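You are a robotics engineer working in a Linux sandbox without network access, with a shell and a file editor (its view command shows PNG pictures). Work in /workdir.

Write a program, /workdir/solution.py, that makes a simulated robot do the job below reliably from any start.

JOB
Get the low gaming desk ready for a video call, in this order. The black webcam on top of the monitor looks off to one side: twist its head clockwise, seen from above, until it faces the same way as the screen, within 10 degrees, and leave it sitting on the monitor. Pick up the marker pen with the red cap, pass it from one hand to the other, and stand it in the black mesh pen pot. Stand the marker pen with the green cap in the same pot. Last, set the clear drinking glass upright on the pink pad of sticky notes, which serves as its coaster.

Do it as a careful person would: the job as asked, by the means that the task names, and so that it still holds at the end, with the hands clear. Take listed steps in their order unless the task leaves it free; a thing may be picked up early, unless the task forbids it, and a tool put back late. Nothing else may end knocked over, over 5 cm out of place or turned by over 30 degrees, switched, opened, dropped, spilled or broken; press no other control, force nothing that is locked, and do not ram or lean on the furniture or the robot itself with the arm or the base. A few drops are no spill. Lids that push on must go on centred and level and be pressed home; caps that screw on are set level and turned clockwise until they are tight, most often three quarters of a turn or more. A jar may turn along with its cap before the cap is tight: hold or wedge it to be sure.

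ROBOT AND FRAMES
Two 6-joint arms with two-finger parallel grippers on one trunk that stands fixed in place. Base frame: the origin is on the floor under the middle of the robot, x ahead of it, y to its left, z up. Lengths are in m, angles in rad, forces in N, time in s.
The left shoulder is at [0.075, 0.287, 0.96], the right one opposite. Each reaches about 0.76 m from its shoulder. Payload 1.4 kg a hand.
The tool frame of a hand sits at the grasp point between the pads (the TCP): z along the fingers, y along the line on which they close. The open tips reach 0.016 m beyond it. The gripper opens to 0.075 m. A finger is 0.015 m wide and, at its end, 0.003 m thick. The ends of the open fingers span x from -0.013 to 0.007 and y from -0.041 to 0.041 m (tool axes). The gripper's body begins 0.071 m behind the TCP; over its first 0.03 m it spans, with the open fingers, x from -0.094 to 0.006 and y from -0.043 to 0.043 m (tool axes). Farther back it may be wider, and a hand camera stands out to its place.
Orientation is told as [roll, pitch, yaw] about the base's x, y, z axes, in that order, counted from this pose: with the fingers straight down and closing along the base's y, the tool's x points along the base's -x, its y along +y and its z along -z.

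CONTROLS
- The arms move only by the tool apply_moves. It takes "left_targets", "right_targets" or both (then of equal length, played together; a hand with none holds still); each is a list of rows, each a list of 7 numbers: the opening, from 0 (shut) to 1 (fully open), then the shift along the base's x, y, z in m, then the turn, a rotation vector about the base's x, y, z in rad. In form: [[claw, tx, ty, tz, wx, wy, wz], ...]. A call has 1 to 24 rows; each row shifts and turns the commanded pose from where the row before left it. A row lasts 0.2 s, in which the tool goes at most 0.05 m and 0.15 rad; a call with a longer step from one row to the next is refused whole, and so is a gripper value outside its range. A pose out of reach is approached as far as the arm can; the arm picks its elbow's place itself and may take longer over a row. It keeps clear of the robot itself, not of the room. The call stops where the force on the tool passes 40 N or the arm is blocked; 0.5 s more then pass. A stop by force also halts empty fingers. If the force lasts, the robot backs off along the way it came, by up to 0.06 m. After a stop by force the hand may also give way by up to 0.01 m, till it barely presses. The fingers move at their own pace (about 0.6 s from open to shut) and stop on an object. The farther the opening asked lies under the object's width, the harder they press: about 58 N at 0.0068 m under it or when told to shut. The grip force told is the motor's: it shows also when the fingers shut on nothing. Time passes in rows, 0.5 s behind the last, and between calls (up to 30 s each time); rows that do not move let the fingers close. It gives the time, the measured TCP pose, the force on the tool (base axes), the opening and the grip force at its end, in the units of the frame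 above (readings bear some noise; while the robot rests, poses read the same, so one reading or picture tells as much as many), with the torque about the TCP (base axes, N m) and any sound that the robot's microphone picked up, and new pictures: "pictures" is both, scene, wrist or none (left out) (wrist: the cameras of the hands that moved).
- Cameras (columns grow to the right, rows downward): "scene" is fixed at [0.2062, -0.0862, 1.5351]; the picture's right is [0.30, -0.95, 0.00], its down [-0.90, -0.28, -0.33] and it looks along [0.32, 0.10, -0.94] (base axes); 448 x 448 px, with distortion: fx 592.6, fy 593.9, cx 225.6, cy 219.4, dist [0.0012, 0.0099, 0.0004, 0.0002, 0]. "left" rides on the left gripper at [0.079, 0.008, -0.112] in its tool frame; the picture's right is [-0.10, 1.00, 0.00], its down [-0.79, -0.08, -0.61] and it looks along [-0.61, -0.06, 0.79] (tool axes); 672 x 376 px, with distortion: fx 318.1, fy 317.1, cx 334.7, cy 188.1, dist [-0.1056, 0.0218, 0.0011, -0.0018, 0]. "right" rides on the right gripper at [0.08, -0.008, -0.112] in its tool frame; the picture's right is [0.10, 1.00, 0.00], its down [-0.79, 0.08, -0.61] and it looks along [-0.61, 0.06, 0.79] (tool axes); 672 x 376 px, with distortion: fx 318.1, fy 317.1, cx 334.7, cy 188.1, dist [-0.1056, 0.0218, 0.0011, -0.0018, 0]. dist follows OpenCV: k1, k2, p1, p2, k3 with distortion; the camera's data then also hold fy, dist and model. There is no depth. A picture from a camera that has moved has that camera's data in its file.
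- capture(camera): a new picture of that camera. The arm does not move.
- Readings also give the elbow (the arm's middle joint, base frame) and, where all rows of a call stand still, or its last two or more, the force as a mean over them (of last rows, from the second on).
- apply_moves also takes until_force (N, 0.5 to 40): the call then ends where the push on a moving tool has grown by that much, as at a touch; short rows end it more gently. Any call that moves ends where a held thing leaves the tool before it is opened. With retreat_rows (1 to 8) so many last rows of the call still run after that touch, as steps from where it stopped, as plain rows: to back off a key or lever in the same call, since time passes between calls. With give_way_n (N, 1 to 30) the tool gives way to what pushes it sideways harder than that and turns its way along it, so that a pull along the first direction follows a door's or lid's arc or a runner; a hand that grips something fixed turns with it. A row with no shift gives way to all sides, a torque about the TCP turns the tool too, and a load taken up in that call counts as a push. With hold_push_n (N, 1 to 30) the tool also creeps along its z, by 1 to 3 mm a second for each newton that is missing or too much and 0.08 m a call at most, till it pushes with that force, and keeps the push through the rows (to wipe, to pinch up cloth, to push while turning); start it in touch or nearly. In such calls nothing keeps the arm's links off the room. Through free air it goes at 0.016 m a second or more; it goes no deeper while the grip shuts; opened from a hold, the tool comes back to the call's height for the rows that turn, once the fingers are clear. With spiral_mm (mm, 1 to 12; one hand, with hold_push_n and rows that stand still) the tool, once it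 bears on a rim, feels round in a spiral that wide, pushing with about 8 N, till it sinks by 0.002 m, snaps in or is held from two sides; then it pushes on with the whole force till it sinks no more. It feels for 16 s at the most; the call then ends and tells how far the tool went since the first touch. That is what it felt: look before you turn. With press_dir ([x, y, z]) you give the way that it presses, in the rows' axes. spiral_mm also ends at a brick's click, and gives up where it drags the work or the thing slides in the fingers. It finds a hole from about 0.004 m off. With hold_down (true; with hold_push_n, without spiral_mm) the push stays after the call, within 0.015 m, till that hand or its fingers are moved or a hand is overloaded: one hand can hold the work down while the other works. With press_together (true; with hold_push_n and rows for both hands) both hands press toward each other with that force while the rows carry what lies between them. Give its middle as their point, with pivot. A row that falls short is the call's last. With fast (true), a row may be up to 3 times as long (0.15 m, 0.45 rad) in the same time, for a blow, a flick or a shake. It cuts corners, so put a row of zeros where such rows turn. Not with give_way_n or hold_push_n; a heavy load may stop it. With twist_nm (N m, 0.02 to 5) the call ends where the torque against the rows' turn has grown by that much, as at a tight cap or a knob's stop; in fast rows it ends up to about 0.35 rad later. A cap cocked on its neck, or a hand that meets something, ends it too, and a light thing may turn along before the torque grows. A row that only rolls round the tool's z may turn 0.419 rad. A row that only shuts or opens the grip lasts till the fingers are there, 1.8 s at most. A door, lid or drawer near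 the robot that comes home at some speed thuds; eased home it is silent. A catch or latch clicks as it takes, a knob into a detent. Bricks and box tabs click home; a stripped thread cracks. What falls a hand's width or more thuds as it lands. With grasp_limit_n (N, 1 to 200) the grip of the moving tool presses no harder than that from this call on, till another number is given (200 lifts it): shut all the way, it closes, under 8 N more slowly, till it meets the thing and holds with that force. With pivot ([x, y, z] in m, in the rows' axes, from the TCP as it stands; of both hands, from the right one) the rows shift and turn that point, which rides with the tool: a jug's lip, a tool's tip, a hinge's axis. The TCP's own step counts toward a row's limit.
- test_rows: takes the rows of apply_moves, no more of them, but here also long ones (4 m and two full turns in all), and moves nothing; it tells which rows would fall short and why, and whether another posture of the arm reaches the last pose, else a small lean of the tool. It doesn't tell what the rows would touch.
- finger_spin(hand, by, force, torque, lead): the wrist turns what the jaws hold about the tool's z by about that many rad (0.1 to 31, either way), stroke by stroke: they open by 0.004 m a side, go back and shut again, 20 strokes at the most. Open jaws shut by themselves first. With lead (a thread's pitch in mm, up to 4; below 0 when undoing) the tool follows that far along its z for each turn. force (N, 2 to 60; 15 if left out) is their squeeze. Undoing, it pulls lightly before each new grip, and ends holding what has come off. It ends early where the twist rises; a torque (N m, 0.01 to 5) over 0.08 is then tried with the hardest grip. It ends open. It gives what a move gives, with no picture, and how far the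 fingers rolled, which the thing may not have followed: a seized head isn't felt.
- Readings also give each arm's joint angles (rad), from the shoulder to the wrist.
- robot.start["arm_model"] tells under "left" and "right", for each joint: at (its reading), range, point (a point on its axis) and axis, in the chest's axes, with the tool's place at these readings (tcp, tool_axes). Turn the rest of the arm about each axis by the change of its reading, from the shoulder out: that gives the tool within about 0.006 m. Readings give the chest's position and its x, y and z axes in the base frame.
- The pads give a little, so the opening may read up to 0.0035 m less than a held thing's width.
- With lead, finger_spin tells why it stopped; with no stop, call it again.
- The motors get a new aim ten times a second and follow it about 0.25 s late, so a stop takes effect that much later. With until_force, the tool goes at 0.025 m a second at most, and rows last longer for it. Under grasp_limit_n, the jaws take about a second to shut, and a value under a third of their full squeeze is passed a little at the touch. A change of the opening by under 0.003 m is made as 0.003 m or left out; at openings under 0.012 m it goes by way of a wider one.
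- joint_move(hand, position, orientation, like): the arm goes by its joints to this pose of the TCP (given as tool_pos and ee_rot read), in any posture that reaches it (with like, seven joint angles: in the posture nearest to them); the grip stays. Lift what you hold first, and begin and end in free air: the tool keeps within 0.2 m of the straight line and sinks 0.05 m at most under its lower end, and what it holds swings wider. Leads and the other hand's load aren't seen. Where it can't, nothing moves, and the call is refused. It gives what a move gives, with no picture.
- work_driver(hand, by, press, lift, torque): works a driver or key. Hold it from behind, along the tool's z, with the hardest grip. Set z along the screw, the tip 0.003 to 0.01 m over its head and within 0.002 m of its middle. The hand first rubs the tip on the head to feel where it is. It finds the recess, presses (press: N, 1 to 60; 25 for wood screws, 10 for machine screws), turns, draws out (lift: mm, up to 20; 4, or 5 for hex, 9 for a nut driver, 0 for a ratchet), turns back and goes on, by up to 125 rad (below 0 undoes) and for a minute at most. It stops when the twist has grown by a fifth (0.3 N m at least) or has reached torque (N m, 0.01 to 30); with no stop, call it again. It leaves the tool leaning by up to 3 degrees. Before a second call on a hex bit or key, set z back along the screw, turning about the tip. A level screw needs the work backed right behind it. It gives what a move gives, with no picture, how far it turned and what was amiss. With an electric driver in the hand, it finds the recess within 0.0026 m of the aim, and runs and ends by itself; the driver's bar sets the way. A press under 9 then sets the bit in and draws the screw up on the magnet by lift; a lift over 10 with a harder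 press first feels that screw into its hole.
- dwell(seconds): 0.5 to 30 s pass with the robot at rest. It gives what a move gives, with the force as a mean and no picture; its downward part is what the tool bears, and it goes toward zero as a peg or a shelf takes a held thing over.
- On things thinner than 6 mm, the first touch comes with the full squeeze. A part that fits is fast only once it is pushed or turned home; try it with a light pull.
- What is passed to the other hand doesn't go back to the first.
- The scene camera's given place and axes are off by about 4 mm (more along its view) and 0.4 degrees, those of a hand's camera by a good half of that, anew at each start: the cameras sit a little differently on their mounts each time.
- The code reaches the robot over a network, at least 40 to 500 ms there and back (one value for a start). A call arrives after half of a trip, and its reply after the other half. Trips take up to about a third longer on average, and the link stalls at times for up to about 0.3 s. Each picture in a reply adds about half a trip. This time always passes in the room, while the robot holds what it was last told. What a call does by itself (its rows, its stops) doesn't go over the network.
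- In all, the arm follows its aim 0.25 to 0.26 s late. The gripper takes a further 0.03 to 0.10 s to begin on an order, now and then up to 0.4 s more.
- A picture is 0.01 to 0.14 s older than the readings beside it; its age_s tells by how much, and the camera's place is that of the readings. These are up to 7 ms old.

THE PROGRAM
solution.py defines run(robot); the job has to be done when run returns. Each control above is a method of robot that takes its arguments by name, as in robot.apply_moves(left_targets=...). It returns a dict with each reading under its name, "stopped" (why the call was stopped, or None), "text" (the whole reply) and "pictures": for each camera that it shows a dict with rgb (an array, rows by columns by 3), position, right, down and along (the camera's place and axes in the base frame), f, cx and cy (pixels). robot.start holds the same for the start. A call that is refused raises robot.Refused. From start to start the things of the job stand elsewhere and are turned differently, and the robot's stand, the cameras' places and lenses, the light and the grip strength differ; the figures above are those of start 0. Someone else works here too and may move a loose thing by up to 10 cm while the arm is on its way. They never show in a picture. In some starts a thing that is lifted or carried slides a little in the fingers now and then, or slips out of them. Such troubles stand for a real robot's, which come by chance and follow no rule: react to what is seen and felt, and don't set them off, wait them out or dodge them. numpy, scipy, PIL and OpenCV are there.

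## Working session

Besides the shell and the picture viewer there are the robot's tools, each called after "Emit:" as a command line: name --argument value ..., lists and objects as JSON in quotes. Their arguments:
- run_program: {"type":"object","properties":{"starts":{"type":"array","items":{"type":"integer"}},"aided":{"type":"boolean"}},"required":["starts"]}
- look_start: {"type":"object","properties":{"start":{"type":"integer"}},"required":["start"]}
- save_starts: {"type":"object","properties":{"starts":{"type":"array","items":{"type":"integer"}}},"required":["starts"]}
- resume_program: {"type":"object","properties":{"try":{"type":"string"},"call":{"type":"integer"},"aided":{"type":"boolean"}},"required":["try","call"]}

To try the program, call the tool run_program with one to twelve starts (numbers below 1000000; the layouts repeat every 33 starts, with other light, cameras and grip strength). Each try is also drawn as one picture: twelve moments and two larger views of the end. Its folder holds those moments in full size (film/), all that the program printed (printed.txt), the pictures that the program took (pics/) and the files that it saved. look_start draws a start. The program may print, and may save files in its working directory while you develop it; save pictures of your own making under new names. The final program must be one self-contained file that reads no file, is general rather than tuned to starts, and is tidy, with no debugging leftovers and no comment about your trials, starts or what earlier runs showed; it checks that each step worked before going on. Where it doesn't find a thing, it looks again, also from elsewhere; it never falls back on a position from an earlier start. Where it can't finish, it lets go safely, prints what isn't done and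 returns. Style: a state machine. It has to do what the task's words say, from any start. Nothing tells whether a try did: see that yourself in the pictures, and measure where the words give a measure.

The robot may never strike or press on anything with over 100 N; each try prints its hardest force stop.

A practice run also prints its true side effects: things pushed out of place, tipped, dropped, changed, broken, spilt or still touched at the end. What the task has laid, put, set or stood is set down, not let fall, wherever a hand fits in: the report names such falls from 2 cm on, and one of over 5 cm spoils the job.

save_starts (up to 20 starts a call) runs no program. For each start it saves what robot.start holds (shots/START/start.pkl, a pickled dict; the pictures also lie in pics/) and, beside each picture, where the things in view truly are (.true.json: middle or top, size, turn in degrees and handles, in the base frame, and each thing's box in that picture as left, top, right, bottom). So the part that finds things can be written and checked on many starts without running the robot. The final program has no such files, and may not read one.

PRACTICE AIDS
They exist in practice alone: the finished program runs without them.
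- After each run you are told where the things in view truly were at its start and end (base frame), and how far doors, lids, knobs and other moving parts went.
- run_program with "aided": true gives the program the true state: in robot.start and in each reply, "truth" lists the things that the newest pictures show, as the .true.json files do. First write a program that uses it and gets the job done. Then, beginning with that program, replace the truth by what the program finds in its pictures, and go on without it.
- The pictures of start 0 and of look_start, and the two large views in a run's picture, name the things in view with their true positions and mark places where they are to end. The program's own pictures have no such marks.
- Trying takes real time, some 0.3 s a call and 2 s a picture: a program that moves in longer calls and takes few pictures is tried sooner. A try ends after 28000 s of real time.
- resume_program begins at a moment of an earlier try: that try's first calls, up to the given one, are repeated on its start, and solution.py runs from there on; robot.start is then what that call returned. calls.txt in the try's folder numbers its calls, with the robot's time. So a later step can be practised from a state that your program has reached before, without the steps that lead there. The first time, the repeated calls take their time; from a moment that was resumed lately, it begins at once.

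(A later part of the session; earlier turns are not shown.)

```bash
cd /workdir/dev; cat src/a_core.py src/c_move.py
```

```text
"""Gets a gaming desk ready for a video call: webcam, two marker pens, drinking glass.

The arms' readings are off by some degrees, so the hand cameras first survey the desk and the
arms are calibrated from those pictures. Each thing is then found by fitting its shape to fresh
pictures just before it is handled, and each step is checked before the next one begins.
Lengths are in m and angles in rad, unless a name or a comment says degrees.
"""
from functools import lru_cache

import cv2
import numpy as np
from scipy.spatial.distance import cdist
from scipy.spatial.transform import Rotation

UP = np.array([0.0, 0.0, 1.0])
FINGERS_DOWN = np.diag([-1.0, 1.0, -1.0])
FULL_OPENING = 0.075
TIP_REACH = 0.016
DESK_GUESS = 0.31       # about how high a low desk is; the pictures tell it exactly


class Trouble(Exception):
    """A step did not go as planned."""


# ---------------------------------------------------------------- geometry

def norm(v):
    return np.linalg.norm(v, axis=-1)


def unit(v):
    v = np.asarray(v, float)
    return v / np.maximum(norm(v), 1e-12)[..., None]


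def turn(vector):
    return cv2.Rodrigues(np.asarray(vector, float))[0]


def turn_between(start, end):
    return Rotation.from_matrix(end @ start.T).as_rotvec()


def heading(angle):
    return np.stack([np.cos(angle), np.sin(angle), np.zeros_like(angle)], -1)


def attitude(yaw, tilt=0.0, side=0.0):
    """Tool axes, from degrees: fingers tilted forward and to their left, then turned about z."""
    return Rotation.from_euler('xyz', [side, -tilt, yaw], degrees=True).as_matrix() @ FINGERS_DOWN


# ---------------------------------------------------------------- arms and their cameras

class Arm:
    """An arm's kinematics, and what is known of the errors in its readings."""

    JOINTS = [0, 1, 3, 4, 5, 6]
    STIFFNESS = np.array([80.0, 80.0, 80.0, 10.0, 10.0, 10.0])      # N m a rad

    def __init__(self, name, start):
        model, chest = start['arm_model'][name], np.array(start['chest position'])
        self.name, self.chest = name, chest
        self.rest = np.array(model['at'])[self.JOINTS]
        self.stops = np.array(model['range'])[self.JOINTS].T
        self.low, self.high = self.stops.copy()
        self.low[2] = max(self.low[2], 0.35)    # a straighter elbow gains little reach and is hard to steer
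        self.points = np.array(model['point'])[self.JOINTS] + chest
        self.axes = unit(np.array(model['axis'])[self.JOINTS])
        self.rest_tcp = np.array(model['tcp']) + chest
        self.rest_axes = Rotation.from_matrix(np.array(model['tool_axes']).T).as_matrix()
        self.trust_readings()

    def trust_readings(self):
        self.offsets = np.zeros(6)      # true minus read joint angles
        self.shift = np.zeros(3)        # true minus read place of the TCP, in tool axes
        self.mount = np.zeros(3)        # true minus told place of the camera on the hand
        self.slack = np.zeros(6)        # further turn and shift of the hand in its present posture

    def joints(self, reply):
        return np.array(reply[self.name + '_joint angles'])[self.JOINTS]

    def chain(self, angles):
        """TCP, tool axes, and each joint's point and axis at these joint angles."""
        rot, move, points, axes = np.eye(3), np.zeros(3), [], []
        for point, axis, angle in zip(self.points, self.axes, angles - self.rest):
            points.append(rot @ point + move)
            axes.append(rot @ axis)
            rot = rot @ turn(axis * angle)
            move = points[-1] - rot @ point
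        return rot @ self.rest_tcp + move, rot @ self.rest_axes, np.array(points), np.array(axes)

    def true_pose(self, angles, slack=None):
        slack = self.slack if slack is None else slack
        tcp, axes = self.chain(angles + self.offsets)[:2]
        return tcp + axes @ self.shift + slack[3:], turn(slack[:3]) @ axes

    def clears_chest(self, angles):
        """Whether the elbow and the forearm keep off the ledge under the robot's chest."""
        x, _, z = (np.linspace(*self.chain(angles)[2][2:4], 20) - self.chest).T
        distances = np.hypot(np.maximum(x - 0.158, 0), np.maximum(np.abs(z + 0.118) - 0.022, 0))
        return distances[0] > 0.072 and distances.min() > 0.054

    def sag(self, angles, offset):
        """How far each joint gives under a newton of weight that hangs at an offset from the TCP, in tool axes."""
        tcp, tool, points, axes = self.chain(angles)
        return np.cross(axes, tcp + tool @ offset - points) @ -UP / self.STIFFNESS

    def solve(self, tcp, axes, angles, margin=0.0):
        """Joint readings, near the given ones, that truly bring the tool to a pose; and the miss."""
        angles = angles.copy()
        for _ in range(60):
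            at, at_axes = self.true_pose(angles)
            error = np.r_[tcp - at, 0.15 * turn_between(at_axes, axes)]
            points, joint_axes = self.chain(angles + self.offsets)[2:]
            rates = np.c_[np.cross(joint_axes, at - points), 0.15 * joint_axes].T
            push = error @ rates
            rates[:, ((angles >= self.high - margin) & (push > 0)) | ((angles <= self.low + margin) & (push < 0))] = 0
            step = np.linalg.solve(rates.T @ rates + 1e-4 * np.eye(6), error @ rates)
            if np.abs(step).max() < 1e-5:
                break
            angles = np.clip(angles + step * min(1.0, 0.3 / np.abs(step).max()), self.low + margin, self.high - margin)
        return angles, norm(error)


class View:
    """A picture of a hand camera, with the place from which it was truly taken."""

    def __init__(self, arm, reply):
        picture = reply['pictures'][arm.name]
        self.arm, self.rgb = arm, picture['rgb']
        self.angles, self.width = arm.joints(reply), reply[arm.name + '_width']
        self.lens = np.array([[picture['f'], 0, picture['cx']], [0, picture['fy'], picture['cy']], [0, 0, 1]])
        self.distortion = np.array(picture['dist'], float)
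        tcp, tool = arm.chain(self.angles)[:2]
        axes = Rotation.from_matrix(np.array([picture[key] for key in ('right', 'down', 'along')]).T).as_matrix()
        self.seat, self.seat_axes = tool.T @ (np.array(picture['position']) - tcp), tool.T @ axes
        self.slack = np.zeros(6)
        self.update()

    def update(self):
        self.tcp, self.tool = self.arm.true_pose(self.angles, self.slack)
        self.place = self.tcp + self.tool @ (self.seat + self.arm.mount)
        self.axes = self.tool @ self.seat_axes

    def project(self, points):
        """Pixels of points in the base frame; far outside the picture where they cannot show."""
        c = (points - self.place) @ self.axes
        ahead = (np.abs(c[..., 0]) < 1.6 * c[..., 2]) & (np.abs(c[..., 1]) < 1.6 * c[..., 2])
        depth = np.where(ahead, c[..., 2], 1.0)
        x, y = c[..., 0] / depth, c[..., 1] / depth
        k1, k2, p1, p2 = self.distortion[:4]
        r = x * x + y * y
        radial = 1 + r * (k1 + k2 * r)
        u = self.lens[0, 0] * (x * radial + 2 * p1 * x * y + p2 * (r + 2 * x * x)) + self.lens[0, 2]
        v = self.lens[1, 1] * (y * radial + 2 * p2 * x * y + p1 * (r + 2 * y * y)) + self.lens[1, 2]
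        return np.where(ahead[..., None], np.stack([u, v], -1), -999.0)

    def rays(self, pixels):
        """Unit directions of pixels, in the camera's axes."""
        flat = cv2.undistortPointsIter(np.asarray(pixels, float).reshape(-1, 1, 2), self.lens, self.distortion,
                                       None, None, (cv2.TERM_CRITERIA_COUNT, 20, 0))[:, 0]
        return unit(np.c_[flat, np.ones(len(flat))])

    def on_level(self, pixels, height):
        rays = self.rays(pixels) @ self.axes.T
        return self.place + rays * (height - self.place[2]) / rays[:, 2:]

    @lru_cache(maxsize=6)
    def clear(self):
        """1 where the picture shows the room, 0 where it shows the hand itself."""
        clear = np.ones(self.rgb.shape[:2], np.float32)
        clear[int(self.lens[1, 2]) + 90:] = 0
        outline = np.array([[0.009, -0.001, 0.018], [0.009, 0.005, 0.018], [-0.011, -0.001, 0.018],
                            [0.009, 0.039, -0.062], [-0.045, -0.001, -0.05], [0.009, 0.027, -0.03]])
        for side in (-1, 1):
            corners = (outline + [0, self.width / 2, 0]) * [1, side, 1]
            pixels = np.round(self.project(self.tcp + corners @ self.tool.T)).astype(np.int32)
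            cv2.fillConvexPoly(clear, cv2.convexHull(pixels), 0)
        return clear

    @lru_cache(maxsize=18)
    def map(self, kind):
        """The picture as the function `kind` sees it, blank where the hand is."""
        values = kind(self.rgb.astype(np.float32) / 255).astype(np.float32)
        return values * (self.clear() if values.ndim == 2 else self.clear()[..., None])

    def sample(self, image, pixels):
        grid = pixels.reshape(-1, pixels.shape[-2], 2).astype(np.float32)
        values = np.concatenate([cv2.remap(image, grid[i:i + 30000], None, cv2.INTER_LINEAR)
                                 for i in range(0, len(grid), 30000)])
        return values.reshape(pixels.shape[:-1] + image.shape[2:])


def camera_mount(view):
    """How far a camera sits from its told place on the hand, from the open fingers before a plain wall."""
    grey = cv2.GaussianBlur(view.rgb.mean(2).astype(np.float32), (0, 0), 0.7)
    true_tips = np.array([[0.0058, side * (view.width / 2 + 0.0002), TIP_REACH] for side in (-1, 1)])
    seen_tips = []
    for side, pixel in zip((-1, 1), view.project(view.tcp + true_tips @ view.tool.T)):
        corner = pixel.astype(int) - [20, 16]
        patch = cv2.resize(grey[corner[1]:corner[1] + 56, corner[0]:corner[0] + 40], None, fx=4, fy=4,
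                           interpolation=cv2.INTER_CUBIC)
        dark, light = np.percentile(patch, [5, 70])
        labels, sizes = cv2.connectedComponentsWithStats((patch < (dark + light) / 2).astype(np.uint8))[1:3]
        if len(sizes) != 2 or light < 1.3 * dark:
            return None
        rows, columns = np.nonzero(labels)
        top = rows.min()
        if not 8 < top < 130:
            return None
        inner = np.mean([side * (side * columns[rows == top + k]).min() - side / 2 for k in range(32, 64, 4)])
        pixels = (np.array([[columns[rows < top + 4].mean(), top], [inner, top + 46]]) + 0.5) / 4 - 0.5 + corner
        rays = view.rays(pixels) @ view.seat_axes.T
        apex, edge = view.seat + rays * (TIP_REACH - view.seat[2]) / rays[:, 2:]
        seen_tips.append([apex[0], edge[1], TIP_REACH])
    seen_tips = np.array(seen_tips)
    scale = np.ptp(true_tips[:, 1]) / np.ptp(seen_tips[:, 1])
    mount = true_tips.mean(0) - scale * (seen_tips.mean(0) - view.seat) - view.seat
    return mount if norm(mount) < 0.012 and np.ptp(seen_tips[:, 0]) < 0.0015 else None


class Calibration:
    """Finds the errors of both arms by making rays to the same marks on the screen and the desk meet."""

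    ARM_SPREAD = np.r_[np.radians([0.6, 0.6, 0.7, 2.0, 1.5, 2.5]), [0.003] * 3]
    SLACK_SPREAD = np.r_[[0.003] * 3, [0.0013] * 3]
    RAY_NOISE = 0.002
    ANCHORS = 16

    def __init__(self, arms):
        self.arms, self.views, self.marks, self.pairs = arms, [], [], []
        down, y = np.meshgrid(np.arange(0, 0.42, 0.001), np.arange(-0.42, 0.4, 0.001), indexing='ij')
        self.planes = [np.stack([np.full_like(y, 0.555), y, 0.77 - down], -1),
                       np.stack([0.64 - down, y, np.full_like(y, 0.33)], -1)]

    @staticmethod
    def find_marks(view, plane):
        """Marks in the picture laid flat on a plane: their places there, their looks and their rays."""
        pixels = view.project(plane).astype(np.float32)
        flat = cv2.remap((255 * (view.rgb.mean(2) / 255) ** 0.7).astype(np.uint8), pixels, None, cv2.INTER_CUBIC)
        mask = cv2.erode((view.sample(view.clear(), pixels) > 0.99).astype(np.uint8), np.ones((9, 9), np.uint8))
        sift = cv2.SIFT_create(contrastThreshold=0.025)
        spots = {spot.pt: spot for spot in sift.detect(flat, mask) if spot.size > 2.5}
        spots = sorted(spots.values(), key=lambda spot: -spot.response)[:700]
        if len(spots) < 20:
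            return None
        for spot in spots:
            spot.angle = 0
        spots, looks = sift.compute(flat, spots)
        places = np.float32([spot.pt for spot in spots])
        rays = view.rays(cv2.remap(pixels, places[None], None, cv2.INTER_LINEAR)[0])
        return places, np.sqrt(looks / looks.sum(1, keepdims=True)), rays

    @staticmethod
    def match(first, second):
        """The rays, in each of two pictures, to the marks that they share on a plane."""
        if first is None or second is None:
            return None
        unlike = 1 - first[1] @ second[1].T + (norm(first[0][:, None] - second[0]) > 150)
        best, runner_up = np.partition(unlike, 1, axis=1)[:, :2].T
        i = np.nonzero(best < 0.7 * runner_up)[0]
        j = unlike[i].argmin(1)
        if len(i) < 15:
            return None
        agree = cv2.findHomography(first[0][i], second[0][j], cv2.RANSAC, 2.0)[1][:, 0] > 0
        if agree.sum() < 15:
            return None
        stride = agree.sum() // 80 + 1
        return first[2][i[agree][::stride]], second[2][j[agree][::stride]]

    def add(self, view):
        """Ties a picture to the first ones."""
        marks = [self.find_marks(view, plane) for plane in self.planes]
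        for index, other in enumerate(self.marks):
            shared = [rays for rays in map(self.match, other, marks) if rays]
            if shared and norm(self.views[index].place - view.place) > 0.03:
                self.pairs.append((index, len(self.views), *map(np.vstack, zip(*shared))))
        self.views.append(view)
        if len(self.marks) < self.ANCHORS:
            self.marks.append(marks)

    def solve(self, rounds, tolerance):
        """Gauss-Newton rounds, with a tolerance for wrong matches that shrinks; tells the typical gap."""
        count = len(self.views)
        spread = np.r_[np.tile(self.ARM_SPREAD, 2), np.tile(self.SLACK_SPREAD, count)]
        gaps = [[np.inf]]
        for k in range(rounds if self.pairs else 0):
            limit = max(self.RAY_NOISE, tolerance * 0.65 ** k)
            stiffness, pull, gaps = np.zeros((6 * count, 6 * count)), np.zeros(6 * count), []
            for i, j, rays_i, rays_j in self.pairs:
                a, b = rays_i @ self.views[i].axes.T, rays_j @ self.views[j].axes.T
                line = self.views[j].place - self.views[i].place
                along, normal = unit(line), np.cross(a, b)
                across_a, across_b = np.cross(along, a), np.cross(b, along)
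                scale = np.hypot(norm(across_a), norm(across_b))[:, None]
                gap = normal @ along / scale[:, 0]
                slide = (normal - np.outer(normal @ along, along)) / norm(line)
                rates = np.c_[np.cross(a, across_b), -slide, np.cross(b, across_a), slide] / scale
                weighted = rates.T / (1 + (gap / limit) ** 2) ** 2 / max(limit, 2 * self.RAY_NOISE) ** 2
                rows = np.r_[6 * i:6 * i + 6, 6 * j:6 * j + 6]
                stiffness[np.ix_(rows, rows)] += weighted @ rates
                pull[rows] += weighted @ gap
                gaps.append(np.abs(gap))
            links = np.vstack([self.camera_rates(i) for i in range(count)])
            errors = np.concatenate([np.r_[arm.offsets, arm.shift] for arm in self.arms] + [v.slack for v in self.views])
            errors -= np.linalg.solve(links.T @ stiffness @ links + np.diag(spread ** -2),
                                      links.T @ pull + errors / spread ** 2)
            for arm, values in zip(self.arms, errors[:18].reshape(2, 9)):
                arm.offsets, arm.shift = values[:6], values[6:]
            for view, values in zip(self.views, errors[18:].reshape(-1, 6)):
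                view.slack = values
                view.update()
        return np.median(np.concatenate(gaps))

    def camera_rates(self, index):
        """How a picture's camera turns and shifts with each of the unknown errors."""
        view = self.views[index]
        points, axes = view.arm.chain(view.angles + view.arm.offsets)[2:]
        rates = np.zeros((6, 18 + 6 * len(self.views)))
        arm, own = 9 * self.arms.index(view.arm), 18 + 6 * index
        rates[:, arm:arm + 6] = np.c_[axes, np.cross(axes, view.place - points)].T
        rates[3:, arm + 6:arm + 9] = view.tool
        rates[:, own:own + 6] = np.eye(6)
        rates[3:, own:own + 3] = np.cross(np.eye(3), view.place - view.tcp).T
        return rates

    def screen(self):
        """A point of the screen and the yaw of the way to its back, from where the rays meet."""
        points = []
        for i, j, rays_i, rays_j in self.pairs:
            a, b = rays_i @ self.views[i].axes.T, rays_j @ self.views[j].axes.T
            normal = np.cross(a, b)
            reach = np.sum(np.cross(self.views[j].place - self.views[i].place, b) * normal, 1) / norm(normal) ** 2
            points.append((self.views[i].place + reach[:, None] * a)[norm(normal) > 0.25])
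        points = np.vstack(points)
        points = points[points[:, 2] > DESK_GUESS + 0.12]
        if len(points) < 100:
            raise Trouble('the screen was not found')
        middle, fit = np.median(points, 0), np.zeros(3)
        terms, depths = np.c_[np.ones(len(points)), (points - middle)[:, 1:]], points[:, 0] - middle[0]
        for limit in (0.05, 0.02, 0.01, 0.005, 0.003):
            near = np.abs(terms @ fit - depths) < limit
            fit = np.linalg.lstsq(terms[near], depths[near], rcond=None)[0]
        return middle + [fit[0], 0, 0], -np.arctan(fit[1])


# ---------------------------------------------------------------- room to move
# Bodies are sets of balls: rows of x, y, z and radius.

def balls(points, radius):
    return np.c_[points, np.broadcast_to(radius, len(points))]


def hand_balls(tcp, axes, opening):
    finger = [(x, side * (opening / 2 + radius), z, radius) for side in (-1, 1)
              for z, radius, back in ((0.014, 0.002, -0.008), (0.003, 0.0025, -0.009), (-0.012, 0.006, -0.012),
                                      (-0.03, 0.012, -0.018), (-0.055, 0.018, -0.03)) for x in (0.006 - radius, back)]
    body = np.array(finger + [(-0.044, 0, -0.11, 0.05), (-0.044, 0, -0.17, 0.05), (0.08, 0, -0.12, 0.025)])
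    return balls(tcp + body[:, :3] @ axes.T, body[:, 3])


def pen_balls(pen):
    return balls(pen[:3] + np.linspace(-0.059, 0.059, 20)[:, None] * pen[3:], PEN_RADIUS + 0.0005)


def vessel_balls(rim, depths=(0, 0.03, 0.06, 0.085)):
    ring = rim[:3] + GLASS_RADIUS * heading(np.arange(48) * np.pi / 24)
    return balls(np.vstack([ring - depth * UP for depth in depths]), 0.002)


def gap(first, second):
    return np.min(cdist(first[:, :3], second[:, :3]) - first[:, 3:] - second[:, 3])


# ---------------------------------------------------------------- moving

BRISK, CALM, SLOW = (0.03, 0.1), (0.012, 0.07), (0.004, 0.035)      # shift and turn in a row


def backed(pose, distance, rise=0.0):
    """A pose that lies back along the fingers from another, and higher."""
    return pose[0] - distance * pose[1][:, 2] + rise * UP, pose[1]


def waypoints(poses, pace):
    """The poses, one a row, of a way through the given ones that eases in and out."""
    legs = np.array([np.r_[b[0] - a[0], turn_between(a[1], b[1])] for a, b in zip(poses, poses[1:])])
    marks = np.r_[0, np.cumsum(np.maximum(norm(legs[:, :3]) / pace[0], norm(legs[:, 3:]) / pace[1]) + 1e-9)]
    count = int(np.ceil(marks[-1])) + 2
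    speeds = np.minimum(np.minimum(np.arange(count), np.arange(count)[::-1]) + 1, 3)
    for mark in np.cumsum(speeds) / speeds.sum() * marks[-1]:
        leg = min(np.searchsorted(marks, mark), len(legs)) - 1
        step = legs[leg] * (mark - marks[leg]) / (marks[leg + 1] - marks[leg])
        yield poses[leg][0] + step[:3], turn(step[3:]) @ poses[leg][1]


class Hand:
    """Moves one arm to true poses and takes its pictures.

    Friction holds each joint back behind its command, so the command leads by as much, whichever
    way the joint turns; how much that is, is learnt from where the joints come to rest. The
    command also makes up for what the soft joints give under a load.
    """

    USUAL_LEAD = np.array([0.004, 0.011, 0.008, 0.007, 0.007, 0.005])

    def __init__(self, name, job):
        self.name, self.job = name, job
        self.arm = Arm(name, job.robot.start)
        self.opening = float(np.clip(self.width, 0, FULL_OPENING))
        self.command = self.angles
        self.lead_down, self.lead_up = -self.USUAL_LEAD, self.USUAL_LEAD
        self.load, self.load_at = 0.0, np.zeros(3)      # the weight that the hand bears, and where, in tool axes

    @property
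    def width(self):
        return self.job.reply[self.name + '_width']

    @property
    def angles(self):
        return self.arm.joints(self.job.reply)

    def pose(self):
        return self.arm.true_pose(self.angles)

    def miss(self, tcp, axes):
        at, at_axes = self.pose()
        return np.r_[tcp - at, turn_between(at_axes, axes)]

    def reaches(self, tcp, axes, margin=0.025):
        angles, miss = self.arm.solve(tcp, axes, self.arm.rest, margin)
        return miss < 0.0005 and self.arm.clears_chest(angles)

    def can_follow(self, *poses, margin=0.025):
        """Whether the arm can pass through poses from here, with a little room to spare toward the robot's body."""
        if not all(self.reaches(*pose, margin) for pose in poses[::-1]):
            return False
        aims = [self.arm.chain(self.arm.solve(tcp - [0.006, 0, 0], axes, self.arm.rest, 0.02)[0])[:2] for tcp, axes in poses]
        rows = [[1.0, *(aim[0] - last[0]), *turn_between(last[1], aim[1])]
                for last, aim in zip([self.arm.chain(self.command), *aims], aims)]
        return 'would fall short' not in self.job.robot.test_rows(**{self.name + '_targets': rows})['text']

    def send(self, rows, **options):
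        """Plays rows; a call that ends early is trouble, and leaves the command where the hand has got to."""
        robot = self.job.robot
        for part in np.array_split(np.array(rows), (len(rows) + 23) // 24):
            reply = self.job.reply = robot.apply_moves(**{self.name + '_targets': part.tolist()}, **options)
            cause = reply['stopped'] or next((key for key in reply if 'out of reach' in key), None)
            if cause:
                self.command = self.angles
                if not reply['stopped']:
                    self.job.reply = robot.joint_move(hand=self.name, position=reply[self.name + '_tool_pos'],
                                                      orientation=reply[self.name + '_ee_rot'],
                                                      like=reply[self.name + '_joint angles'])
                raise Trouble(f'the {self.name} hand was stopped ({cause})')

    def round_chest(self, pose, angles):
        """Joint readings for a pose, or for one a little ahead of it where the chest is in the way."""
        for ahead in np.r_[np.arange(0, 0.05, 0.002), 0]:
            bent = self.arm.solve(pose[0] + [ahead, 0, 0], pose[1], angles, 0.004)[0]
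            if self.arm.clears_chest(bent):
                break
        return bent

    def move(self, *goals, pace=BRISK, free=True, load=None):
        """Takes the TCP through poses, to bear `load` at their end; `free` says that it presses on nothing."""
        angles, rows, poses = self.angles, [], list(waypoints([self.pose(), *goals], pace))
        lead = self.command - angles + self.load * self.arm.sag(angles, self.load_at)
        aim = self.arm.chain(self.command)[:2]
        for pose, self.load in zip(poses, np.linspace(self.load, self.load if load is None else load, len(poses))):
            before, angles = angles, self.round_chest(pose, angles)
            lead = np.clip(lead + 8 * (angles - before), self.lead_down, self.lead_up)
            self.command = np.clip(angles + lead - self.load * self.arm.sag(angles, self.load_at),
                                   self.arm.stops[0] + 0.001, self.arm.stops[1] - 0.001)
            last, aim = aim, self.arm.chain(self.command)[:2]
            step = np.r_[aim[0] - last[0], turn_between(last[1], aim[1])]
            parts = int(max(norm(step[:3]) / 0.048, norm(step[3:]) / 0.145)) + 1
            rows += [[self.opening / FULL_OPENING, *(step / parts)]] * parts
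        self.send(rows)
        if free:
            MISSES.append((round(1e3 * norm(self.arm.true_pose(angles)[0] - self.pose()[0]), 1).item(), round(1e3 * norm(goals[-1][0] - self.pose()[0]), 1).item(), LOG.n))  #dbg
            if norm(self.arm.true_pose(angles)[0] - self.pose()[0]) > 0.02:
                raise Trouble(f'the {self.name} hand is held back')
            short, usual = 0.6 * (angles - self.angles), self.USUAL_LEAD
            self.lead_up = np.clip(self.lead_up + short * (lead >= self.lead_up), 0.2 * usual, 2.2 * usual)
            self.lead_down = np.clip(self.lead_down + short * (lead <= self.lead_down), -2.2 * usual, -0.2 * usual)

    def settle(self, pose, tolerance=0.001, tries=5):
        """Moves to a pose close by, and works off what it then still misses."""
        for _ in range(tries):
            miss = self.miss(*pose)
            if norm(miss[:3]) < tolerance and norm(miss[3:]) < 15 * tolerance:
                break
            self.move(pose, pace=SLOW)
        if norm(self.miss(*pose)[:3]) > 0.007:
            raise Trouble(f'the {self.name} hand does not get to its place')

    def creep(self, pose, distance, steps):
        """Comes along the fingers to a pose in steps, each of which mends the miss of the one before."""
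        for left in np.linspace(distance, 0, steps + 1)[1:]:
            self.move(backed(pose, left), pace=SLOW)

    def grip(self, opening, force=None):
        """Sets the jaws' opening, with a limit to their squeeze, and waits till they are there."""
        self.opening = float(np.clip(opening, 0, FULL_OPENING))
        self.send([[self.opening / FULL_OPENING, 0, 0, 0, 0, 0, 0]] * 3, **({'grasp_limit_n': force} if force else {}))

    def picture(self):
        return View(self.arm, {**self.job.reply, **self.job.robot.capture(camera=self.name)})

    def look(self):
        """A picture that is tied to the earlier ones, which also tells where the hand truly is."""
        view = self.picture()
        self.job.calibration.add(view)
        self.job.calibration.solve(6, 0.012)
        view.update()
        self.arm.slack = view.slack
        return view
```

```bash
cd /workdir/dev; cat src/b_find.py
```

```text
# ---------------------------------------------------------------- what the pictures show

def ramp(values, low, high):
    return np.clip((values - low) / (high - low), 0, 1)


def shares(rgb):
    """The shares of red, green and blue in each pixel."""
    rgb = cv2.GaussianBlur(rgb, (0, 0), 0.6) + 0.015
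    return np.moveaxis(rgb / rgb.sum(2, keepdims=True), 2, 0)


def red(rgb):
    r, g, b = shares(rgb)
    return ramp(r - np.maximum(g, b), 0.12, 0.3) * ramp(np.abs(g - b), 0.11, 0.06)


def green(rgb):
    r, g, b = shares(rgb)
    return ramp(g - np.maximum(r, b), 0.05, 0.16) * ramp(b - r, 0.16, 0.1)


def pink(rgb):
    r, g, b = shares(rgb)
    return ramp(r - g, 0.03, 0.06) * ramp(r - g, 0.22, 0.17) * ramp(b - g, -0.005, 0.012) \
        * ramp(r - b, -0.01, 0.01) * ramp(rgb.mean(2), 0.12, 0.25)


def white(rgb):
    return ramp(np.ptp(shares(rgb), axis=0), 0.16, 0.09) * ramp(rgb.mean(2), 0.08, 0.25)


def brightness(rgb):
    return np.log(cv2.GaussianBlur(rgb.mean(2), (0, 0), 0.7) + 0.03)


def edges(rgb):
    """The direction of each edge as a vector at twice its angle, of length near 1 where it is clear."""
    level = cv2.GaussianBlur(np.sqrt(rgb + 0.01), (0, 0), 0.7)
    du, dv = (cv2.Sobel(level, cv2.CV_32F, *order, scale=1 / 8) for order in ((1, 0), (0, 1)))
    uu, uv, vv = (cv2.GaussianBlur(product.mean(2), (0, 0), 0.7) for product in (du * du, du * dv, dv * dv))
    size = np.sqrt(uu + vv + 1e-9)
    return np.dstack([vv - uu, -2 * uv]) / (size * (size + 0.012))[..., None]


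def colour_at(view, kind, points):
    return view.sample(view.map(kind), view.project(points))


def edge_at(view, points, tangents):
    """From -1 to 1: whether the picture has an edge that runs along the tangent at each point."""
    pixels = view.project(points)
    du, dv = np.moveaxis(unit(view.project(points + 0.001 * tangents) - pixels), -1, 0)
    seen = view.sample(view.map(edges), pixels)
    return seen[..., 0] * (du * du - dv * dv) + seen[..., 1] * 2 * du * dv


# ---------------------------------------------------------------- shapes of the things
# Each function rates an array of guesses against one picture: 0 for no likeness, near 1 at best.

PAD_SIDE, PAD_HEIGHT = 0.076, 0.010
POT_RADIUS, POT_HEIGHT, POT_DEPTH = 0.040, 0.098, 0.091
GLASS_RADIUS, GLASS_HEIGHT, GLASS_TAPER = 0.039, 0.092, 0.05
PEN_LENGTH, PEN_RADIUS, CAP_LENGTH, PLUG_LENGTH = 0.135, 0.0087, 0.046, 0.006
HEAD_LENGTH, HEAD_HEIGHT, HEAD_DEPTH = 0.093, 0.033, 0.0245


def rate_pad(view, guesses):
    """Guesses: the middle of the pad's top, and its yaw."""
    normals = heading(guesses[:, 3, None] + np.repeat(np.arange(4), 12) * np.pi / 2)
    tangents = np.cross(UP, normals)
    border = guesses[:, None, :3] + PAD_SIDE / 2 * (normals + np.tile(np.linspace(-0.9, 0.9, 12), 4)[:, None] * tangents)
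    facing = np.sum((view.place - border) * normals, -1) > 0
    outline = border - PAD_HEIGHT * facing[..., None] * UP
    inside = np.mean([colour_at(view, pink, border - depth * normals) for depth in (0.002, 0.008, 0.02)], 0)
    outside = colour_at(view, pink, outline + 0.002 * normals)
    return np.mean(inside * (0.6 + 0.4 * edge_at(view, border, tangents)) - 0.5 * outside, 1)


def rate_rim(view, guesses, radii, count=72):
    """Guesses: the middle of a level rim, whose edges have these radii."""
    normals = heading(np.arange(count) * 2 * np.pi / count)
    middle, tangents = guesses[:, None] - 0.001 * UP, np.cross(UP, normals)
    return np.mean([edge_at(view, middle + radius * normals, tangents).mean(1) for radius in radii], 0)


def rate_sides(view, guesses, radius, height, taper):
    """Guesses: the middle of the rim of an upright vessel, whose sides are rated."""
    depths = np.linspace(0.05, 0.95, 16)[:, None] * height
    line, radii = guesses[:, None] - depths * UP, radius - taper * depths
    above = (view.place - line)[..., 2:]
    sight = view.place - line - above * UP
    share = np.clip((radii + taper * above) / norm(sight)[..., None], -1, 1)
    normals = [share * unit(sight) + sign * np.sqrt(1 - share ** 2) * np.cross(UP, unit(sight)) for sign in (-1, 1)]
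    return np.mean([edge_at(view, line + radii * normal, UP + taper * normal).mean(1) for normal in normals], 0)


def rate_pot(view, guesses):
    return 0.8 * rate_rim(view, guesses, [POT_RADIUS - 0.0025, POT_RADIUS + 0.0005]) \
        + 0.2 * rate_sides(view, guesses, POT_RADIUS, POT_HEIGHT, 0.0)


def rate_glass(view, guesses):
    return 0.65 * rate_rim(view, guesses, [GLASS_RADIUS - 0.002, GLASS_RADIUS]) \
        + 0.35 * rate_sides(view, guesses, GLASS_RADIUS, GLASS_HEIGHT, GLASS_TAPER)


def rate_pen(view, guesses, colour):
    """Guesses: the pen's middle, and the direction toward its cap."""
    along = np.linspace(-PEN_LENGTH / 2 + 0.002, PEN_LENGTH / 2 - 0.002, 44)
    cap = ramp(along, PEN_LENGTH / 2 - CAP_LENGTH, PEN_LENGTH / 2 - CAP_LENGTH + 0.001)
    barrel = (1 - cap) * (along > PLUG_LENGTH - PEN_LENGTH / 2)
    axis = unit(guesses[:, None, 3:])
    line = guesses[:, None, :3] + along[:, None] * axis
    side = PEN_RADIUS * unit(np.cross(axis, view.place - line))
    front = np.cross(side, axis)
    skin = [line + 0.8 * front + sign * 0.6 * side for sign in (-1, 1)]
    coloured, pale = (np.mean([colour_at(view, kind, points) for points in skin], 0) for kind in (colour, white))
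    spill = np.mean([colour_at(view, colour, line + sign * 1.3 * side) for sign in (-1, 1)], 0)
    outline = np.mean([edge_at(view, line + sign * side, axis) for sign in (-1, 1)], 0)
    return np.mean((1 - barrel) * (coloured - 0.5 * spill) + barrel * (0.4 * pale - coloured) + 0.6 * outline, 1)


def head_outline():
    """Points round the face of the webcam's head, and their normals, as (along, up)."""
    straight, radius = (HEAD_LENGTH - HEAD_HEIGHT) / 2, HEAD_HEIGHT / 2
    angles = np.r_[np.linspace(-1.5, 1.5, 16), [np.pi / 2] * 16]
    normals = np.c_[np.cos(angles), np.sin(angles)]
    points = np.c_[straight * np.r_[np.ones(16), np.linspace(0.95, -0.95, 16)], np.zeros(32)] + radius * normals
    return np.r_[points, -points], np.r_[normals, -normals]


def rate_head(view, guesses, up):
    """Guesses: the middle of the webcam's head, and the yaw of the way to its back."""
    along = unit(np.cross(up, heading(guesses[:, 3])))
    back, face = np.cross(along, up)[:, None], np.stack([along, np.broadcast_to(up, along.shape)], 1)
    points, normals = (part @ face for part in head_outline())
    points = points + guesses[:, None, :3]
    total = 0
    for sign in (-1, 1):
        rim = points + sign * HEAD_DEPTH / 2 * back
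        sight = unit(view.place - rim)
        sees_face, sees_side = sign * np.sum(sight * back, -1), np.sum(sight * normals, -1)
        outward = unit(normals * np.abs(sees_face)[..., None] + sign * back * np.abs(sees_side)[..., None])
        step = 0.005 * norm(view.place - rim)[..., None] * outward
        outer, inner = view.project(rim + step), view.project(rim - step)
        seen = (view.sample(view.clear(), outer) > 0.99) & (view.sample(view.clear(), inner) > 0.99)
        contrast = view.sample(view.map(brightness), outer) - view.sample(view.map(brightness), inner)
        total += np.mean(np.tanh(1.5 * contrast) * seen * (sees_face * sees_side < 0), 1)
    return total


# ---------------------------------------------------------------- fitting shapes to pictures

def grid(*ranges):
    return np.stack(np.meshgrid(*ranges, indexing='ij'), -1).reshape(-1, len(ranges))


def rate(shape, views, guesses, *details):
    guesses = np.atleast_2d(guesses)
    return np.concatenate([np.mean([shape(view, guesses[i:i + 2000], *details) for view in views], 0)
                           for i in range(0, len(guesses), 2000)])


def climb(score, start, spread, rounds=14):
    """The best guess near a start, by drawing ever closer round the best ones; and its score."""
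    draws, spread = np.random.default_rng(0), np.asarray(spread, float)
    middle, shape = np.array(start, float), np.eye(len(spread))
    for _ in range(rounds):
        steps = draws.standard_normal((40, len(spread))) @ np.linalg.cholesky(shape).T
        steps = np.r_[steps, -steps]
        best = steps[np.argsort(-score(middle + steps * spread))[:12]]
        middle += best.mean(0) * spread
        shape = 0.4 * shape + 0.6 * best.T @ best / len(best) + 1e-9 * np.eye(len(spread))
    return middle, score(middle[None])[0]


def peaks(seeds, values, spacing, count):
    """The best few of the seeds that lie apart."""
    order, best = np.argsort(-values), []
    while len(order) and len(best) < count:
        best.append(seeds[order[0]])
        order = order[np.any(np.abs(seeds[order] - best[-1]) > spacing, 1)]
    return np.array(best)


def search(score, seeds, spread, tries=4):
    """The best of the climbs from a few good seeds; and its score."""
    starts = peaks(seeds, score(seeds), 2.5 * np.asarray(spread), tries)
    return max((climb(score, start, spread) for start in starts), key=lambda fit: fit[1])


def best_rating(shape, views, guess, *details):
    """The mean rating of a guess in the two pictures that show it best."""
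    return np.mean(sorted(shape(view, guess[None], *details)[0] for view in views)[-2:])


def find_pad(views, area, level, free=0.0):
    """The pad within an area (x from, x to, y from, y to), its height free by so much; and its rating."""
    seeds = grid(np.arange(*area[:2], 0.012), np.arange(*area[2:], 0.012), [level + PAD_HEIGHT], [-0.5, 0, 0.5])
    pad = search(lambda guesses: rate(rate_pad, views, guesses), seeds, [0.006, 0.006, free, 0.2], 2)[0]
    return pad, best_rating(rate_pad, views, pad)


def find_vessel(shape, views, area, heights, free=0.0, apart=None):
    """The middle of the pot's or the glass's rim within an area, and not at the place `apart`; and its rating."""
    seeds = grid(np.arange(*area[:2], 0.003), np.arange(*area[2:], 0.003), heights)
    if apart is not None:
        seeds = seeds[norm(seeds - apart) > 0.06]
    seeds = seeds[np.argsort(-rate(rate_rim, views, seeds, [GLASS_RADIUS], 24))[:300]]
    rim = search(lambda guesses: rate(shape, views, guesses), seeds, [0.002, 0.002, free])[0]
    return rim, best_rating(shape, views, rim)


def find_glass(views, area, level, pot):
    """The glass on the desk or on the pad, else on top of something higher; and its rating."""
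    fits = [find_vessel(rate_glass, views, area, level + GLASS_HEIGHT + base, apart=pot) for base in (0, PAD_HEIGHT)]
    if max(rating for _, rating in fits) < 0.4:
        fits.append(find_vessel(rate_glass, views, area, level + GLASS_HEIGHT + np.arange(0.016, 0.11, 0.005), 0.002, pot))
    return max(fits, key=lambda fit: fit[1])


def fit_pen(views, seeds, colour, spread, tries=1):
    pen = search(lambda guesses: rate(rate_pen, views, guesses, colour), np.atleast_2d(seeds), spread, tries)[0]
    return np.r_[pen[:3], unit(pen[3:])], best_rating(rate_pen, views, pen, colour)


def find_pen(views, area, level, colour):
    """A pen that lies or leans anywhere within an area of the desk; and its rating."""
    spots = grid(np.arange(*area[:2], 0.007), np.arange(*area[2:], 0.007), level + np.arange(PEN_RADIUS, 0.125, 0.007))
    around = 0.004 * np.r_[np.eye(3), -np.eye(3)]
    spots = peaks(spots, np.mean([colour_at(view, colour, spots[:, None] + around) for view in views], (0, 2)), 0.008, 16)
    which, yaws, slopes, ends = grid(np.arange(len(spots)), np.arange(0, 2 * np.pi, 0.15), np.radians(np.arange(-60, 61, 12)),
                                     [CAP_LENGTH - PEN_LENGTH, PEN_LENGTH - PLUG_LENGTH]).T
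    axes = heading(yaws) * np.cos(slopes)[:, None] + np.outer(np.sin(slopes), UP)
    seeds = np.c_[spots[which.astype(int)] + ends[:, None] / 2 * axes, axes]
    seeds = seeds[seeds[:, 2] - np.abs(seeds[:, 5]) * PEN_LENGTH / 2 > level - 0.005]
    return fit_pen(views, seeds, colour, [0.006] * 3 + [0.1] * 3, 12)


def find_potted_pen(views, pot, colour):
    """A pen that stands in the pot; and its rating."""
    def pens(guesses):
        foot, top = (pot + np.c_[part, np.zeros(len(part))] for part in np.hsplit(guesses, 2))
        axes = unit(top - foot + POT_DEPTH * UP)
        return np.c_[foot - (POT_DEPTH - 0.003) * UP + PEN_LENGTH / 2 * axes, axes]

    def score(guesses):
        outside = np.maximum(norm(guesses.reshape(-1, 2, 2)) - POT_RADIUS + PEN_RADIUS, 0).sum(1)
        return rate(rate_pen, views, pens(guesses), colour) - 30 * outside

    pen = pens(search(score, grid(*[np.linspace(-0.028, 0.028, 8)] * 4), [0.004] * 4)[0][None])[0]
    return pen, best_rating(rate_pen, views, pen, colour)


def cap_rating(views, pen, colour):
    """How much of a pen's cap has this colour, in the picture that shows it best."""
    cap = pen[:3] + np.linspace(PEN_LENGTH / 2 - 0.03, PEN_LENGTH / 2, 12)[:, None] * pen[3:]
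    return max(colour_at(view, colour, cap).mean() for view in views)
```

```bash
cd /workdir/dev; sed -n 1,300p src/d_job.py
```

```text
# ---------------------------------------------------------------- the job

# Poses of the left hand, as TCP and attitude; the right hand's are their mirror image about MIDDLE_Y.
MIDDLE_Y = -0.035
CLEAR_HEIGHT = DESK_GUESS + 0.22      # a hand this high passes over all that is loose on the desk
SURVEY = [((0.37, 0.08, 0.80), (10, 8, 10)), ((0.40, 0.22, 0.80), (-55, 20, 0)), ((0.35, 0.10, 0.66), (-5, -15, 0)),
          ((0.33, 0.06, 0.57), (15, 30, 0)), ((0.34, 0.22, 0.58), (-45, 20, 0)), ((0.33, 0.15, 0.55), (-90, 15, 0)),
          ((0.37, 0.12, 0.60), (-75, 60, 0))]
WALL_LOOKS = [((0.41, 0.17, 0.87), (-10, 45, 0)), ((0.42, 0.14, 0.93), (-15, 55, 0)), ((0.42, 0.22, 0.93), (5, 55, 0))]
PARKED = (0.35, 0.25, 0.86), (-10, 10, 0)
DESK_LOOKS = [(0, -5, 0.24), (-45, 15, 0.19), (-90, 15, 0.17)]      # yaw, tilt and distance from the thing
WATCH = (-90, 35, 0.28)     # the same, for the left hand while the right one works

WEBCAM_LEAN = 0.05      # the webcam sits on the monitor leaning back by this much
GLASS_OPENING, GLASS_WEIGHT = 0.016, 3.2
PINCH_DEPTHS = (0.007, 0.002, -0.003)       # of the TCP under the glass's rim; the lesser ones gain reach

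# Each step: what it does, its first state, and the colour of its pen.
STEPS = [('survey the desk', 'survey', None),
         ('turn the webcam', 'find_webcam', None),
         ('pass the red pen over and stand it in the pot', 'find_pen', red),
         ('stand the green pen in the pot', 'find_pen', green),
         ('set the glass on the pad', 'find_glass', None),
         ('take the hands clear', 'withdraw', None)]
TRIES = 6


def around(place, reach):
    return place[0] - reach, place[0] + reach, place[1] - reach, place[1] + reach


def pen_in_hand(holds, pose):
    """Pens in the base frame, from holds: the pen's middle in tool axes, and its cap's angle from z toward x."""
    angle = holds[..., 3]
    axis = np.stack([np.sin(angle), 0 * angle, np.cos(angle)], -1)
    return np.concatenate([pose[0] + holds[..., :3] @ pose[1].T, axis @ pose[1].T], -1)


def hold_of(pen, pose):
    middle, axis = (pen[:3] - pose[0]) @ pose[1], pen[3:] @ pose[1]
    return np.array([middle[0], 0.0, middle[2], np.arctan2(axis[0], axis[2])])


class Job:
    """The states of the job: each does its part, checks it and tells the state to go on with."""

    def __init__(self, robot):
        self.robot, self.reply = robot, robot.start
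        self.left, self.right = Hand('left', self), Hand('right', self)
        self.steps, self.tries, self.holder = list(STEPS), 0, None
        self.first_state, self.colour = STEPS[0][1:]

    def next_step(self):
        del self.steps[0]
        if not self.steps:
            print('The job is done.')
            return None
        self.first_state, self.colour = self.steps[0][1:]
        self.tries = 0
        return self.first_state

    def again(self, state):
        """Goes back to an earlier state, unless the step has been tried too often."""
        self.tries += 1
        return state if self.tries <= TRIES else 'give_up'

    # ------------------------------------------------------------ getting about and looking

    def other(self, hand):
        return self.right if hand is self.left else self.left

    def mirrored(self, hand, tcp, angles):
        if hand is self.left:
            return np.array(tcp), attitude(*angles)
        return np.array([tcp[0], 2 * MIDDLE_Y - tcp[1], tcp[2]]), attitude(-angles[0], angles[1], -angles[2])

    def aside(self, hand):
        side = 1 if hand is self.left else -1
        return np.array([0.35, 0.29 * side, 0.66]), attitude(-30 * side, 20)

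    def way_to(self, hand, goal):
        """Poses that lead to a goal over the things on the desk and round the robot's chest."""
        (tcp, axes), clear, way = hand.pose(), CLEAR_HEIGHT, []
        if tcp[2] < clear:
            way.append((np.r_[tcp[:2], clear], axes))
        if (tcp[2] > 0.72) != (goal[0][2] > 0.72):
            way.append(self.aside(hand))
        if goal[0][2] < clear:
            way.append((np.r_[goal[0][:2], clear], goal[1]))
        return *way, goal

    def travel(self, hand, goal):
        hand.move(*self.way_to(hand, goal))

    def make_way(self, hand):
        """Takes a hand from over the middle of the desk."""
        tcp = hand.pose()[0]
        if abs(tcp[1]) < 0.24 or tcp[2] < CLEAR_HEIGHT:
            self.travel(hand, self.aside(hand))

    def look_at(self, hand, point, yaw, tilt, distance):
        """A picture of a point of the desk, from as near to the given side, tilt and distance as the arm gets."""
        yaw, target = yaw if hand is self.left else -yaw, np.r_[point[:2], self.level + 0.1]
        shifts = grid(np.arange(-0.1, 0.11, 0.02), [0.0], np.arange(0, 0.2, 0.02))
        for shift in shifts[np.argsort(norm(shifts), kind='stable')]:
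            tcp = target - attitude(yaw, tilt) @ [-0.025, 0, distance] + shift
            sight = target - tcp
            pose = tcp, attitude(yaw, np.degrees(np.arctan2(sight @ heading(np.radians(yaw)), -sight[2]) - 0.025 / distance))
            front = np.max(hand_balls(*pose, FULL_OPENING) @ [1, 0, 0, 1])
            if front < self.screen[0] - 0.03 and hand.can_follow(*self.way_to(hand, pose)):
                hand.opening = FULL_OPENING
                self.travel(hand, pose)
                break
        return hand.look()

    def seek(self, name, hand, point, find, sure):
        """Looks at a point, and then all over the desk, till `find` is sure of a thing; also tells the pictures."""
        views, row = [], np.mean(self.area[:2]) - 0.02
        for looker, place in ((hand, point), (self.right, (row, MIDDLE_Y - 0.13)), (self.left, (row, MIDDLE_Y + 0.13))):
            self.make_way(self.other(looker))
            for look in DESK_LOOKS:
                views.append(self.look_at(looker, place, *look))
                if len(views) > 1:
                    thing, rating = find(views[-3:])
                    note('seek', name, thing[:3] * 1000, thing[3:] * 57.3, round(rating, 2))  #dbg
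                    if rating > sure:
                        return thing, views[-3:]
        raise Trouble(f'the {name} was not found')

    def holds(self, hand):
        """Whether the jaws are shut on something as wide as this step's pen, or as the glass's wall."""
        low, high = (0.012, 0.023) if self.colour else (0.003, 0.009)
        return hand.opening == 0 and low < hand.width < high

    def check_held(self, hand):
        if not self.holds(hand):
            raise Trouble(f'the {"pen" if self.colour else "glass"} is not in the {hand.name} hand')

    def pot_in(self, views):
        return find_vessel(rate_pot, views, self.area, self.level + POT_HEIGHT, apart=self.glass)

    # ------------------------------------------------------------ survey

    def survey(self):
        self.calibration, views = Calibration([self.left.arm, self.right.arm]), []
        self.travel(self.left, (np.array([0.34, 0.26, 0.95]), attitude(0)))
        for hand in (self.right, self.left):
            hand.opening = FULL_OPENING
            for place in WALL_LOOKS:
                self.travel(hand, self.mirrored(hand, *place))
                mount = camera_mount(hand.picture())
                if mount is not None:
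                    hand.arm.mount = mount
                    break
            hand.opening = 0.003
            for place in SURVEY:
                hand.move(backed(self.mirrored(hand, *place), 0, 0.01 * self.tries))
                views.append(hand.picture())
                self.calibration.add(views[-1])
            self.travel(hand, self.mirrored(hand, *PARKED))
        if self.calibration.solve(20, 0.1) > 0.002:
            raise Trouble('the pictures of the survey do not agree')
        self.screen, self.screen_yaw = self.calibration.screen()
        self.area = np.repeat(self.screen[:2], 2) + [-0.29, -0.06, -0.36, 0.25]
        views = [view for index, view in enumerate(views) if index % len(SURVEY) in (2, 4, 5)]
        self.pad, pad_rating = find_pad(views, self.area, DESK_GUESS, 0.008)
        rim = self.pad[2] - PAD_HEIGHT + POT_HEIGHT
        self.pot, pot_rating = find_vessel(rate_pot, views, self.area, [rim - 0.003, rim + 0.003], 0.003)
        if pad_rating < 0.4 or pot_rating < 0.4:
            raise Trouble('the pad and the pot were not found')
        self.level = self.pot[2] - POT_HEIGHT
        self.glass = find_vessel(rate_glass, views, self.area, self.level + GLASS_HEIGHT, apart=self.pot)[0]
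        self.pens = {colour: find_pen(views, self.area, self.level, colour)[0] for colour in (red, green)}
        note('survey', self.screen * 1000, self.pad[:3] * 1000, round(pad_rating, 2), self.pot * 1000, round(pot_rating, 2), self.glass * 1000, *[p[:3] * 1000 for p in self.pens.values()])  #dbg
        return self.next_step()

    # ------------------------------------------------------------ webcam

    def fit_head(self, views, seeds):
        up = unit(UP + WEBCAM_LEAN * heading(self.screen_yaw))
        head = search(lambda guesses: rate(rate_head, views, guesses, up), seeds, [0.003] * 3 + [0.1], 8)[0]
        head[3] = (head[3] - self.screen_yaw + np.pi / 2) % np.pi - np.pi / 2 + self.screen_yaw
        note('head', head[:3] * 1000, np.degrees(head[3] - self.screen_yaw).round(1), [round(float(rate_head(v, head[None], up)[0]), 2) for v in views])  #dbg
        return head, best_rating(rate_head, views, head, up)

    def find_webcam(self):
        """Finds the webcam on the monitor's top, and so also checks which way it faces."""
        left, face, views = self.left, self.screen[0], []
        left.opening = FULL_OPENING
        seeds = grid([face + 0.01, face + 0.022], np.arange(-0.15, 0.22, 0.004), np.arange(0.71, 0.77, 0.004),
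                     np.radians([-30, 0, 30, 60]))
        for y, z, yaw in ((0.14, 0.85, -25), (0.03, 0.85, 0), (0.09, 0.86, -10), (-0.02, 0.85, -5)):
            self.travel(left, (np.array([max(face - 0.09, 0.41), y, z + 0.005 * self.tries]), attitude(yaw, 32)))
            views.append(left.look())
            if len(views) > 1:
                self.head, rating = self.fit_head(views, seeds)
                if rating > 0.52:
                    self.mark('head')  #dbg
                    return 'twist_webcam' if abs(self.head[3] - self.screen_yaw) > np.radians(5) else self.next_step()
        raise Trouble('the webcam was not found')

    def head_grip(self, yaw, tilt, lean, sink=0.0):
        """The hand's pose on the webcam's head when that has this yaw; tilt and lean in degrees."""
        leaning = turn(np.radians(lean) * np.cross(UP, heading(self.screen_yaw)))
        return self.head[:3] + (0.004 - sink) * UP - 0.002 * heading(yaw), leaning @ attitude(np.degrees(yaw) - 90, tilt)

    def twist_webcam(self):
        """Turns the head while pressing it down a little, which keeps its clip seated on the monitor."""
        left = self.left
        for hold in ((40, 2), (44, 0), (46, -3), (47, -6)):
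            if left.reaches(*self.head_grip(self.screen_yaw, *hold)):
                break
        pose = self.head_grip(self.head[3], *hold)
        left.opening = 0.065
        left.move(backed(pose, 0.06, 0.04))
        left.look()
        left.move(backed(pose, 0.05), pace=CALM)
        left.look()
        self.head = self.fit_head(self.calibration.views[-4:], self.head[None])[0]
        pose = self.head_grip(self.head[3], *hold)
        left.creep(pose, 0.05, 2)
        left.settle(pose)
        left.grip(0, 12)
        self.mark('hgrip', 'left', pose)  #dbg
        if abs(left.width - HEAD_DEPTH) < 0.008:
            end = self.screen_yaw - np.copysign(np.radians(2), self.head[3] - self.screen_yaw)
            left.move(*[self.head_grip(yaw, *hold, sink=0.005) for yaw in np.linspace(self.head[3], end, 10)],
                      pace=SLOW, free=False)
            pose = self.head_grip(end, *hold)
        self.leave_webcam(pose)
        return self.again('find_webcam')

    def leave_webcam(self, pose):
        self.left.grip(FULL_OPENING)
        self.left.move(backed(pose, 0.02, 0.045), backed(pose, 0.04, 0.09), pace=SLOW)

    # ------------------------------------------------------------ pens

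    def other_pen(self):
        return self.pens[green if self.colour is red else red]

    def find_pen(self):
        def find(views):
            return find_pen(views, self.area, self.level, self.colour)

        self.pens[self.colour], views = self.seek('pen', self.left, self.pens[self.colour], find, 0.75)
        if self.colour is red:
            pen, rating = find_pen(views, self.area, self.level, green)
            if rating > 0.6:
                self.pens[green] = pen
        return 'pick_pen'

    def pen_grip(self):
        """The left hand's pose on the pen, and its opening: narrow and off to one side where a pen lies next to it."""
        pen, other = self.pens[self.colour], self.other_pen()
        axes = attitude(np.degrees(np.arctan2(pen[4], pen[3])), 25)
        tcp = pen[:3] - 0.005 * pen[3:] + 0.007 * UP
        tcp[2] = max(tcp[2], self.level + 0.019)
        if gap(pen_balls(pen), pen_balls(other)) > 0.015:
            return (tcp, axes), 0.034
        return (tcp + 0.002 * np.sign((pen[:3] - other[:3]) @ axes[:, 1]) * axes[:, 1], axes), 0.024

    def pick_pen(self):
        left, colour, views = self.left, self.colour, []
        self.make_way(self.right)
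        pose, left.opening = self.pen_grip()
        self.travel(left, backed(pose, 0.12))
        for distance in (0.07, 0.035):
            left.move(backed(pose, distance), pace=SLOW)
            views.append(left.look())
            self.pens[colour] = fit_pen(views, self.pens[colour], colour, [0.002, 0.002, 0, 0.02, 0.02, 0])[0]
            note('near', self.pens[colour] * 1000, rate(rate_pen, views[-1:], self.pens[colour], colour).round(2).tolist())  #dbg
            if rate(rate_pen, views[-1:], self.pens[colour], colour)[0] < 0.5:
                raise Trouble('the pen is not where it was seen')
            pose = self.pen_grip()[0]
        left.settle(backed(pose, 0.03), 0.0006)
        left.creep(pose, 0.03, 3)
        self.mark('at', 'left', pose)  #dbg
        left.grip(0, 30)
        self.holder, self.hold, self.taken_at = left, hold_of(self.pens[colour], left.pose()), pose
        left.move(backed(pose, 0, 0.04), pace=SLOW)
        self.mark('up', 'left')  #dbg
        self.check_held(left)
        return 'pass_pen'

    def fit_hold(self, views):
        """Finds how the pen now sits in the hand that holds it, from pictures taken since that hand last moved."""
        pose = self.holder.pose()
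        slides, twists = grid(np.arange(-0.03, 0.031, 0.005), np.arange(-0.6, 0.61, 0.1)).T
        angles = self.hold[3] + twists
        along = np.c_[np.sin(angles), 0 * angles, np.cos(angles)]
        slides = slides + self.hold[:3] @ [np.sin(self.hold[3]), 0, np.cos(self.hold[3])]
        seeds = np.c_[slides[:, None] * along + [0, 0, 0.003], angles]
        hold, rating = search(lambda holds: rate(rate_pen, views, pen_in_hand(holds, pose), self.colour),
                              np.r_[seeds, self.hold[None]], [0.003, 0.002, 0.003, 0.05])
        note('hold', self.hold * [1e3, 1e3, 1e3, 57.3], '->', hold * [1e3, 1e3, 1e3, 57.3], [round(float(rate_pen(v, pen_in_hand(hold[None], pose), self.colour)[0]), 2) for v in views])  #dbg
        if rating < 0.35:
            raise Trouble('the pen was not seen in the hand')
```

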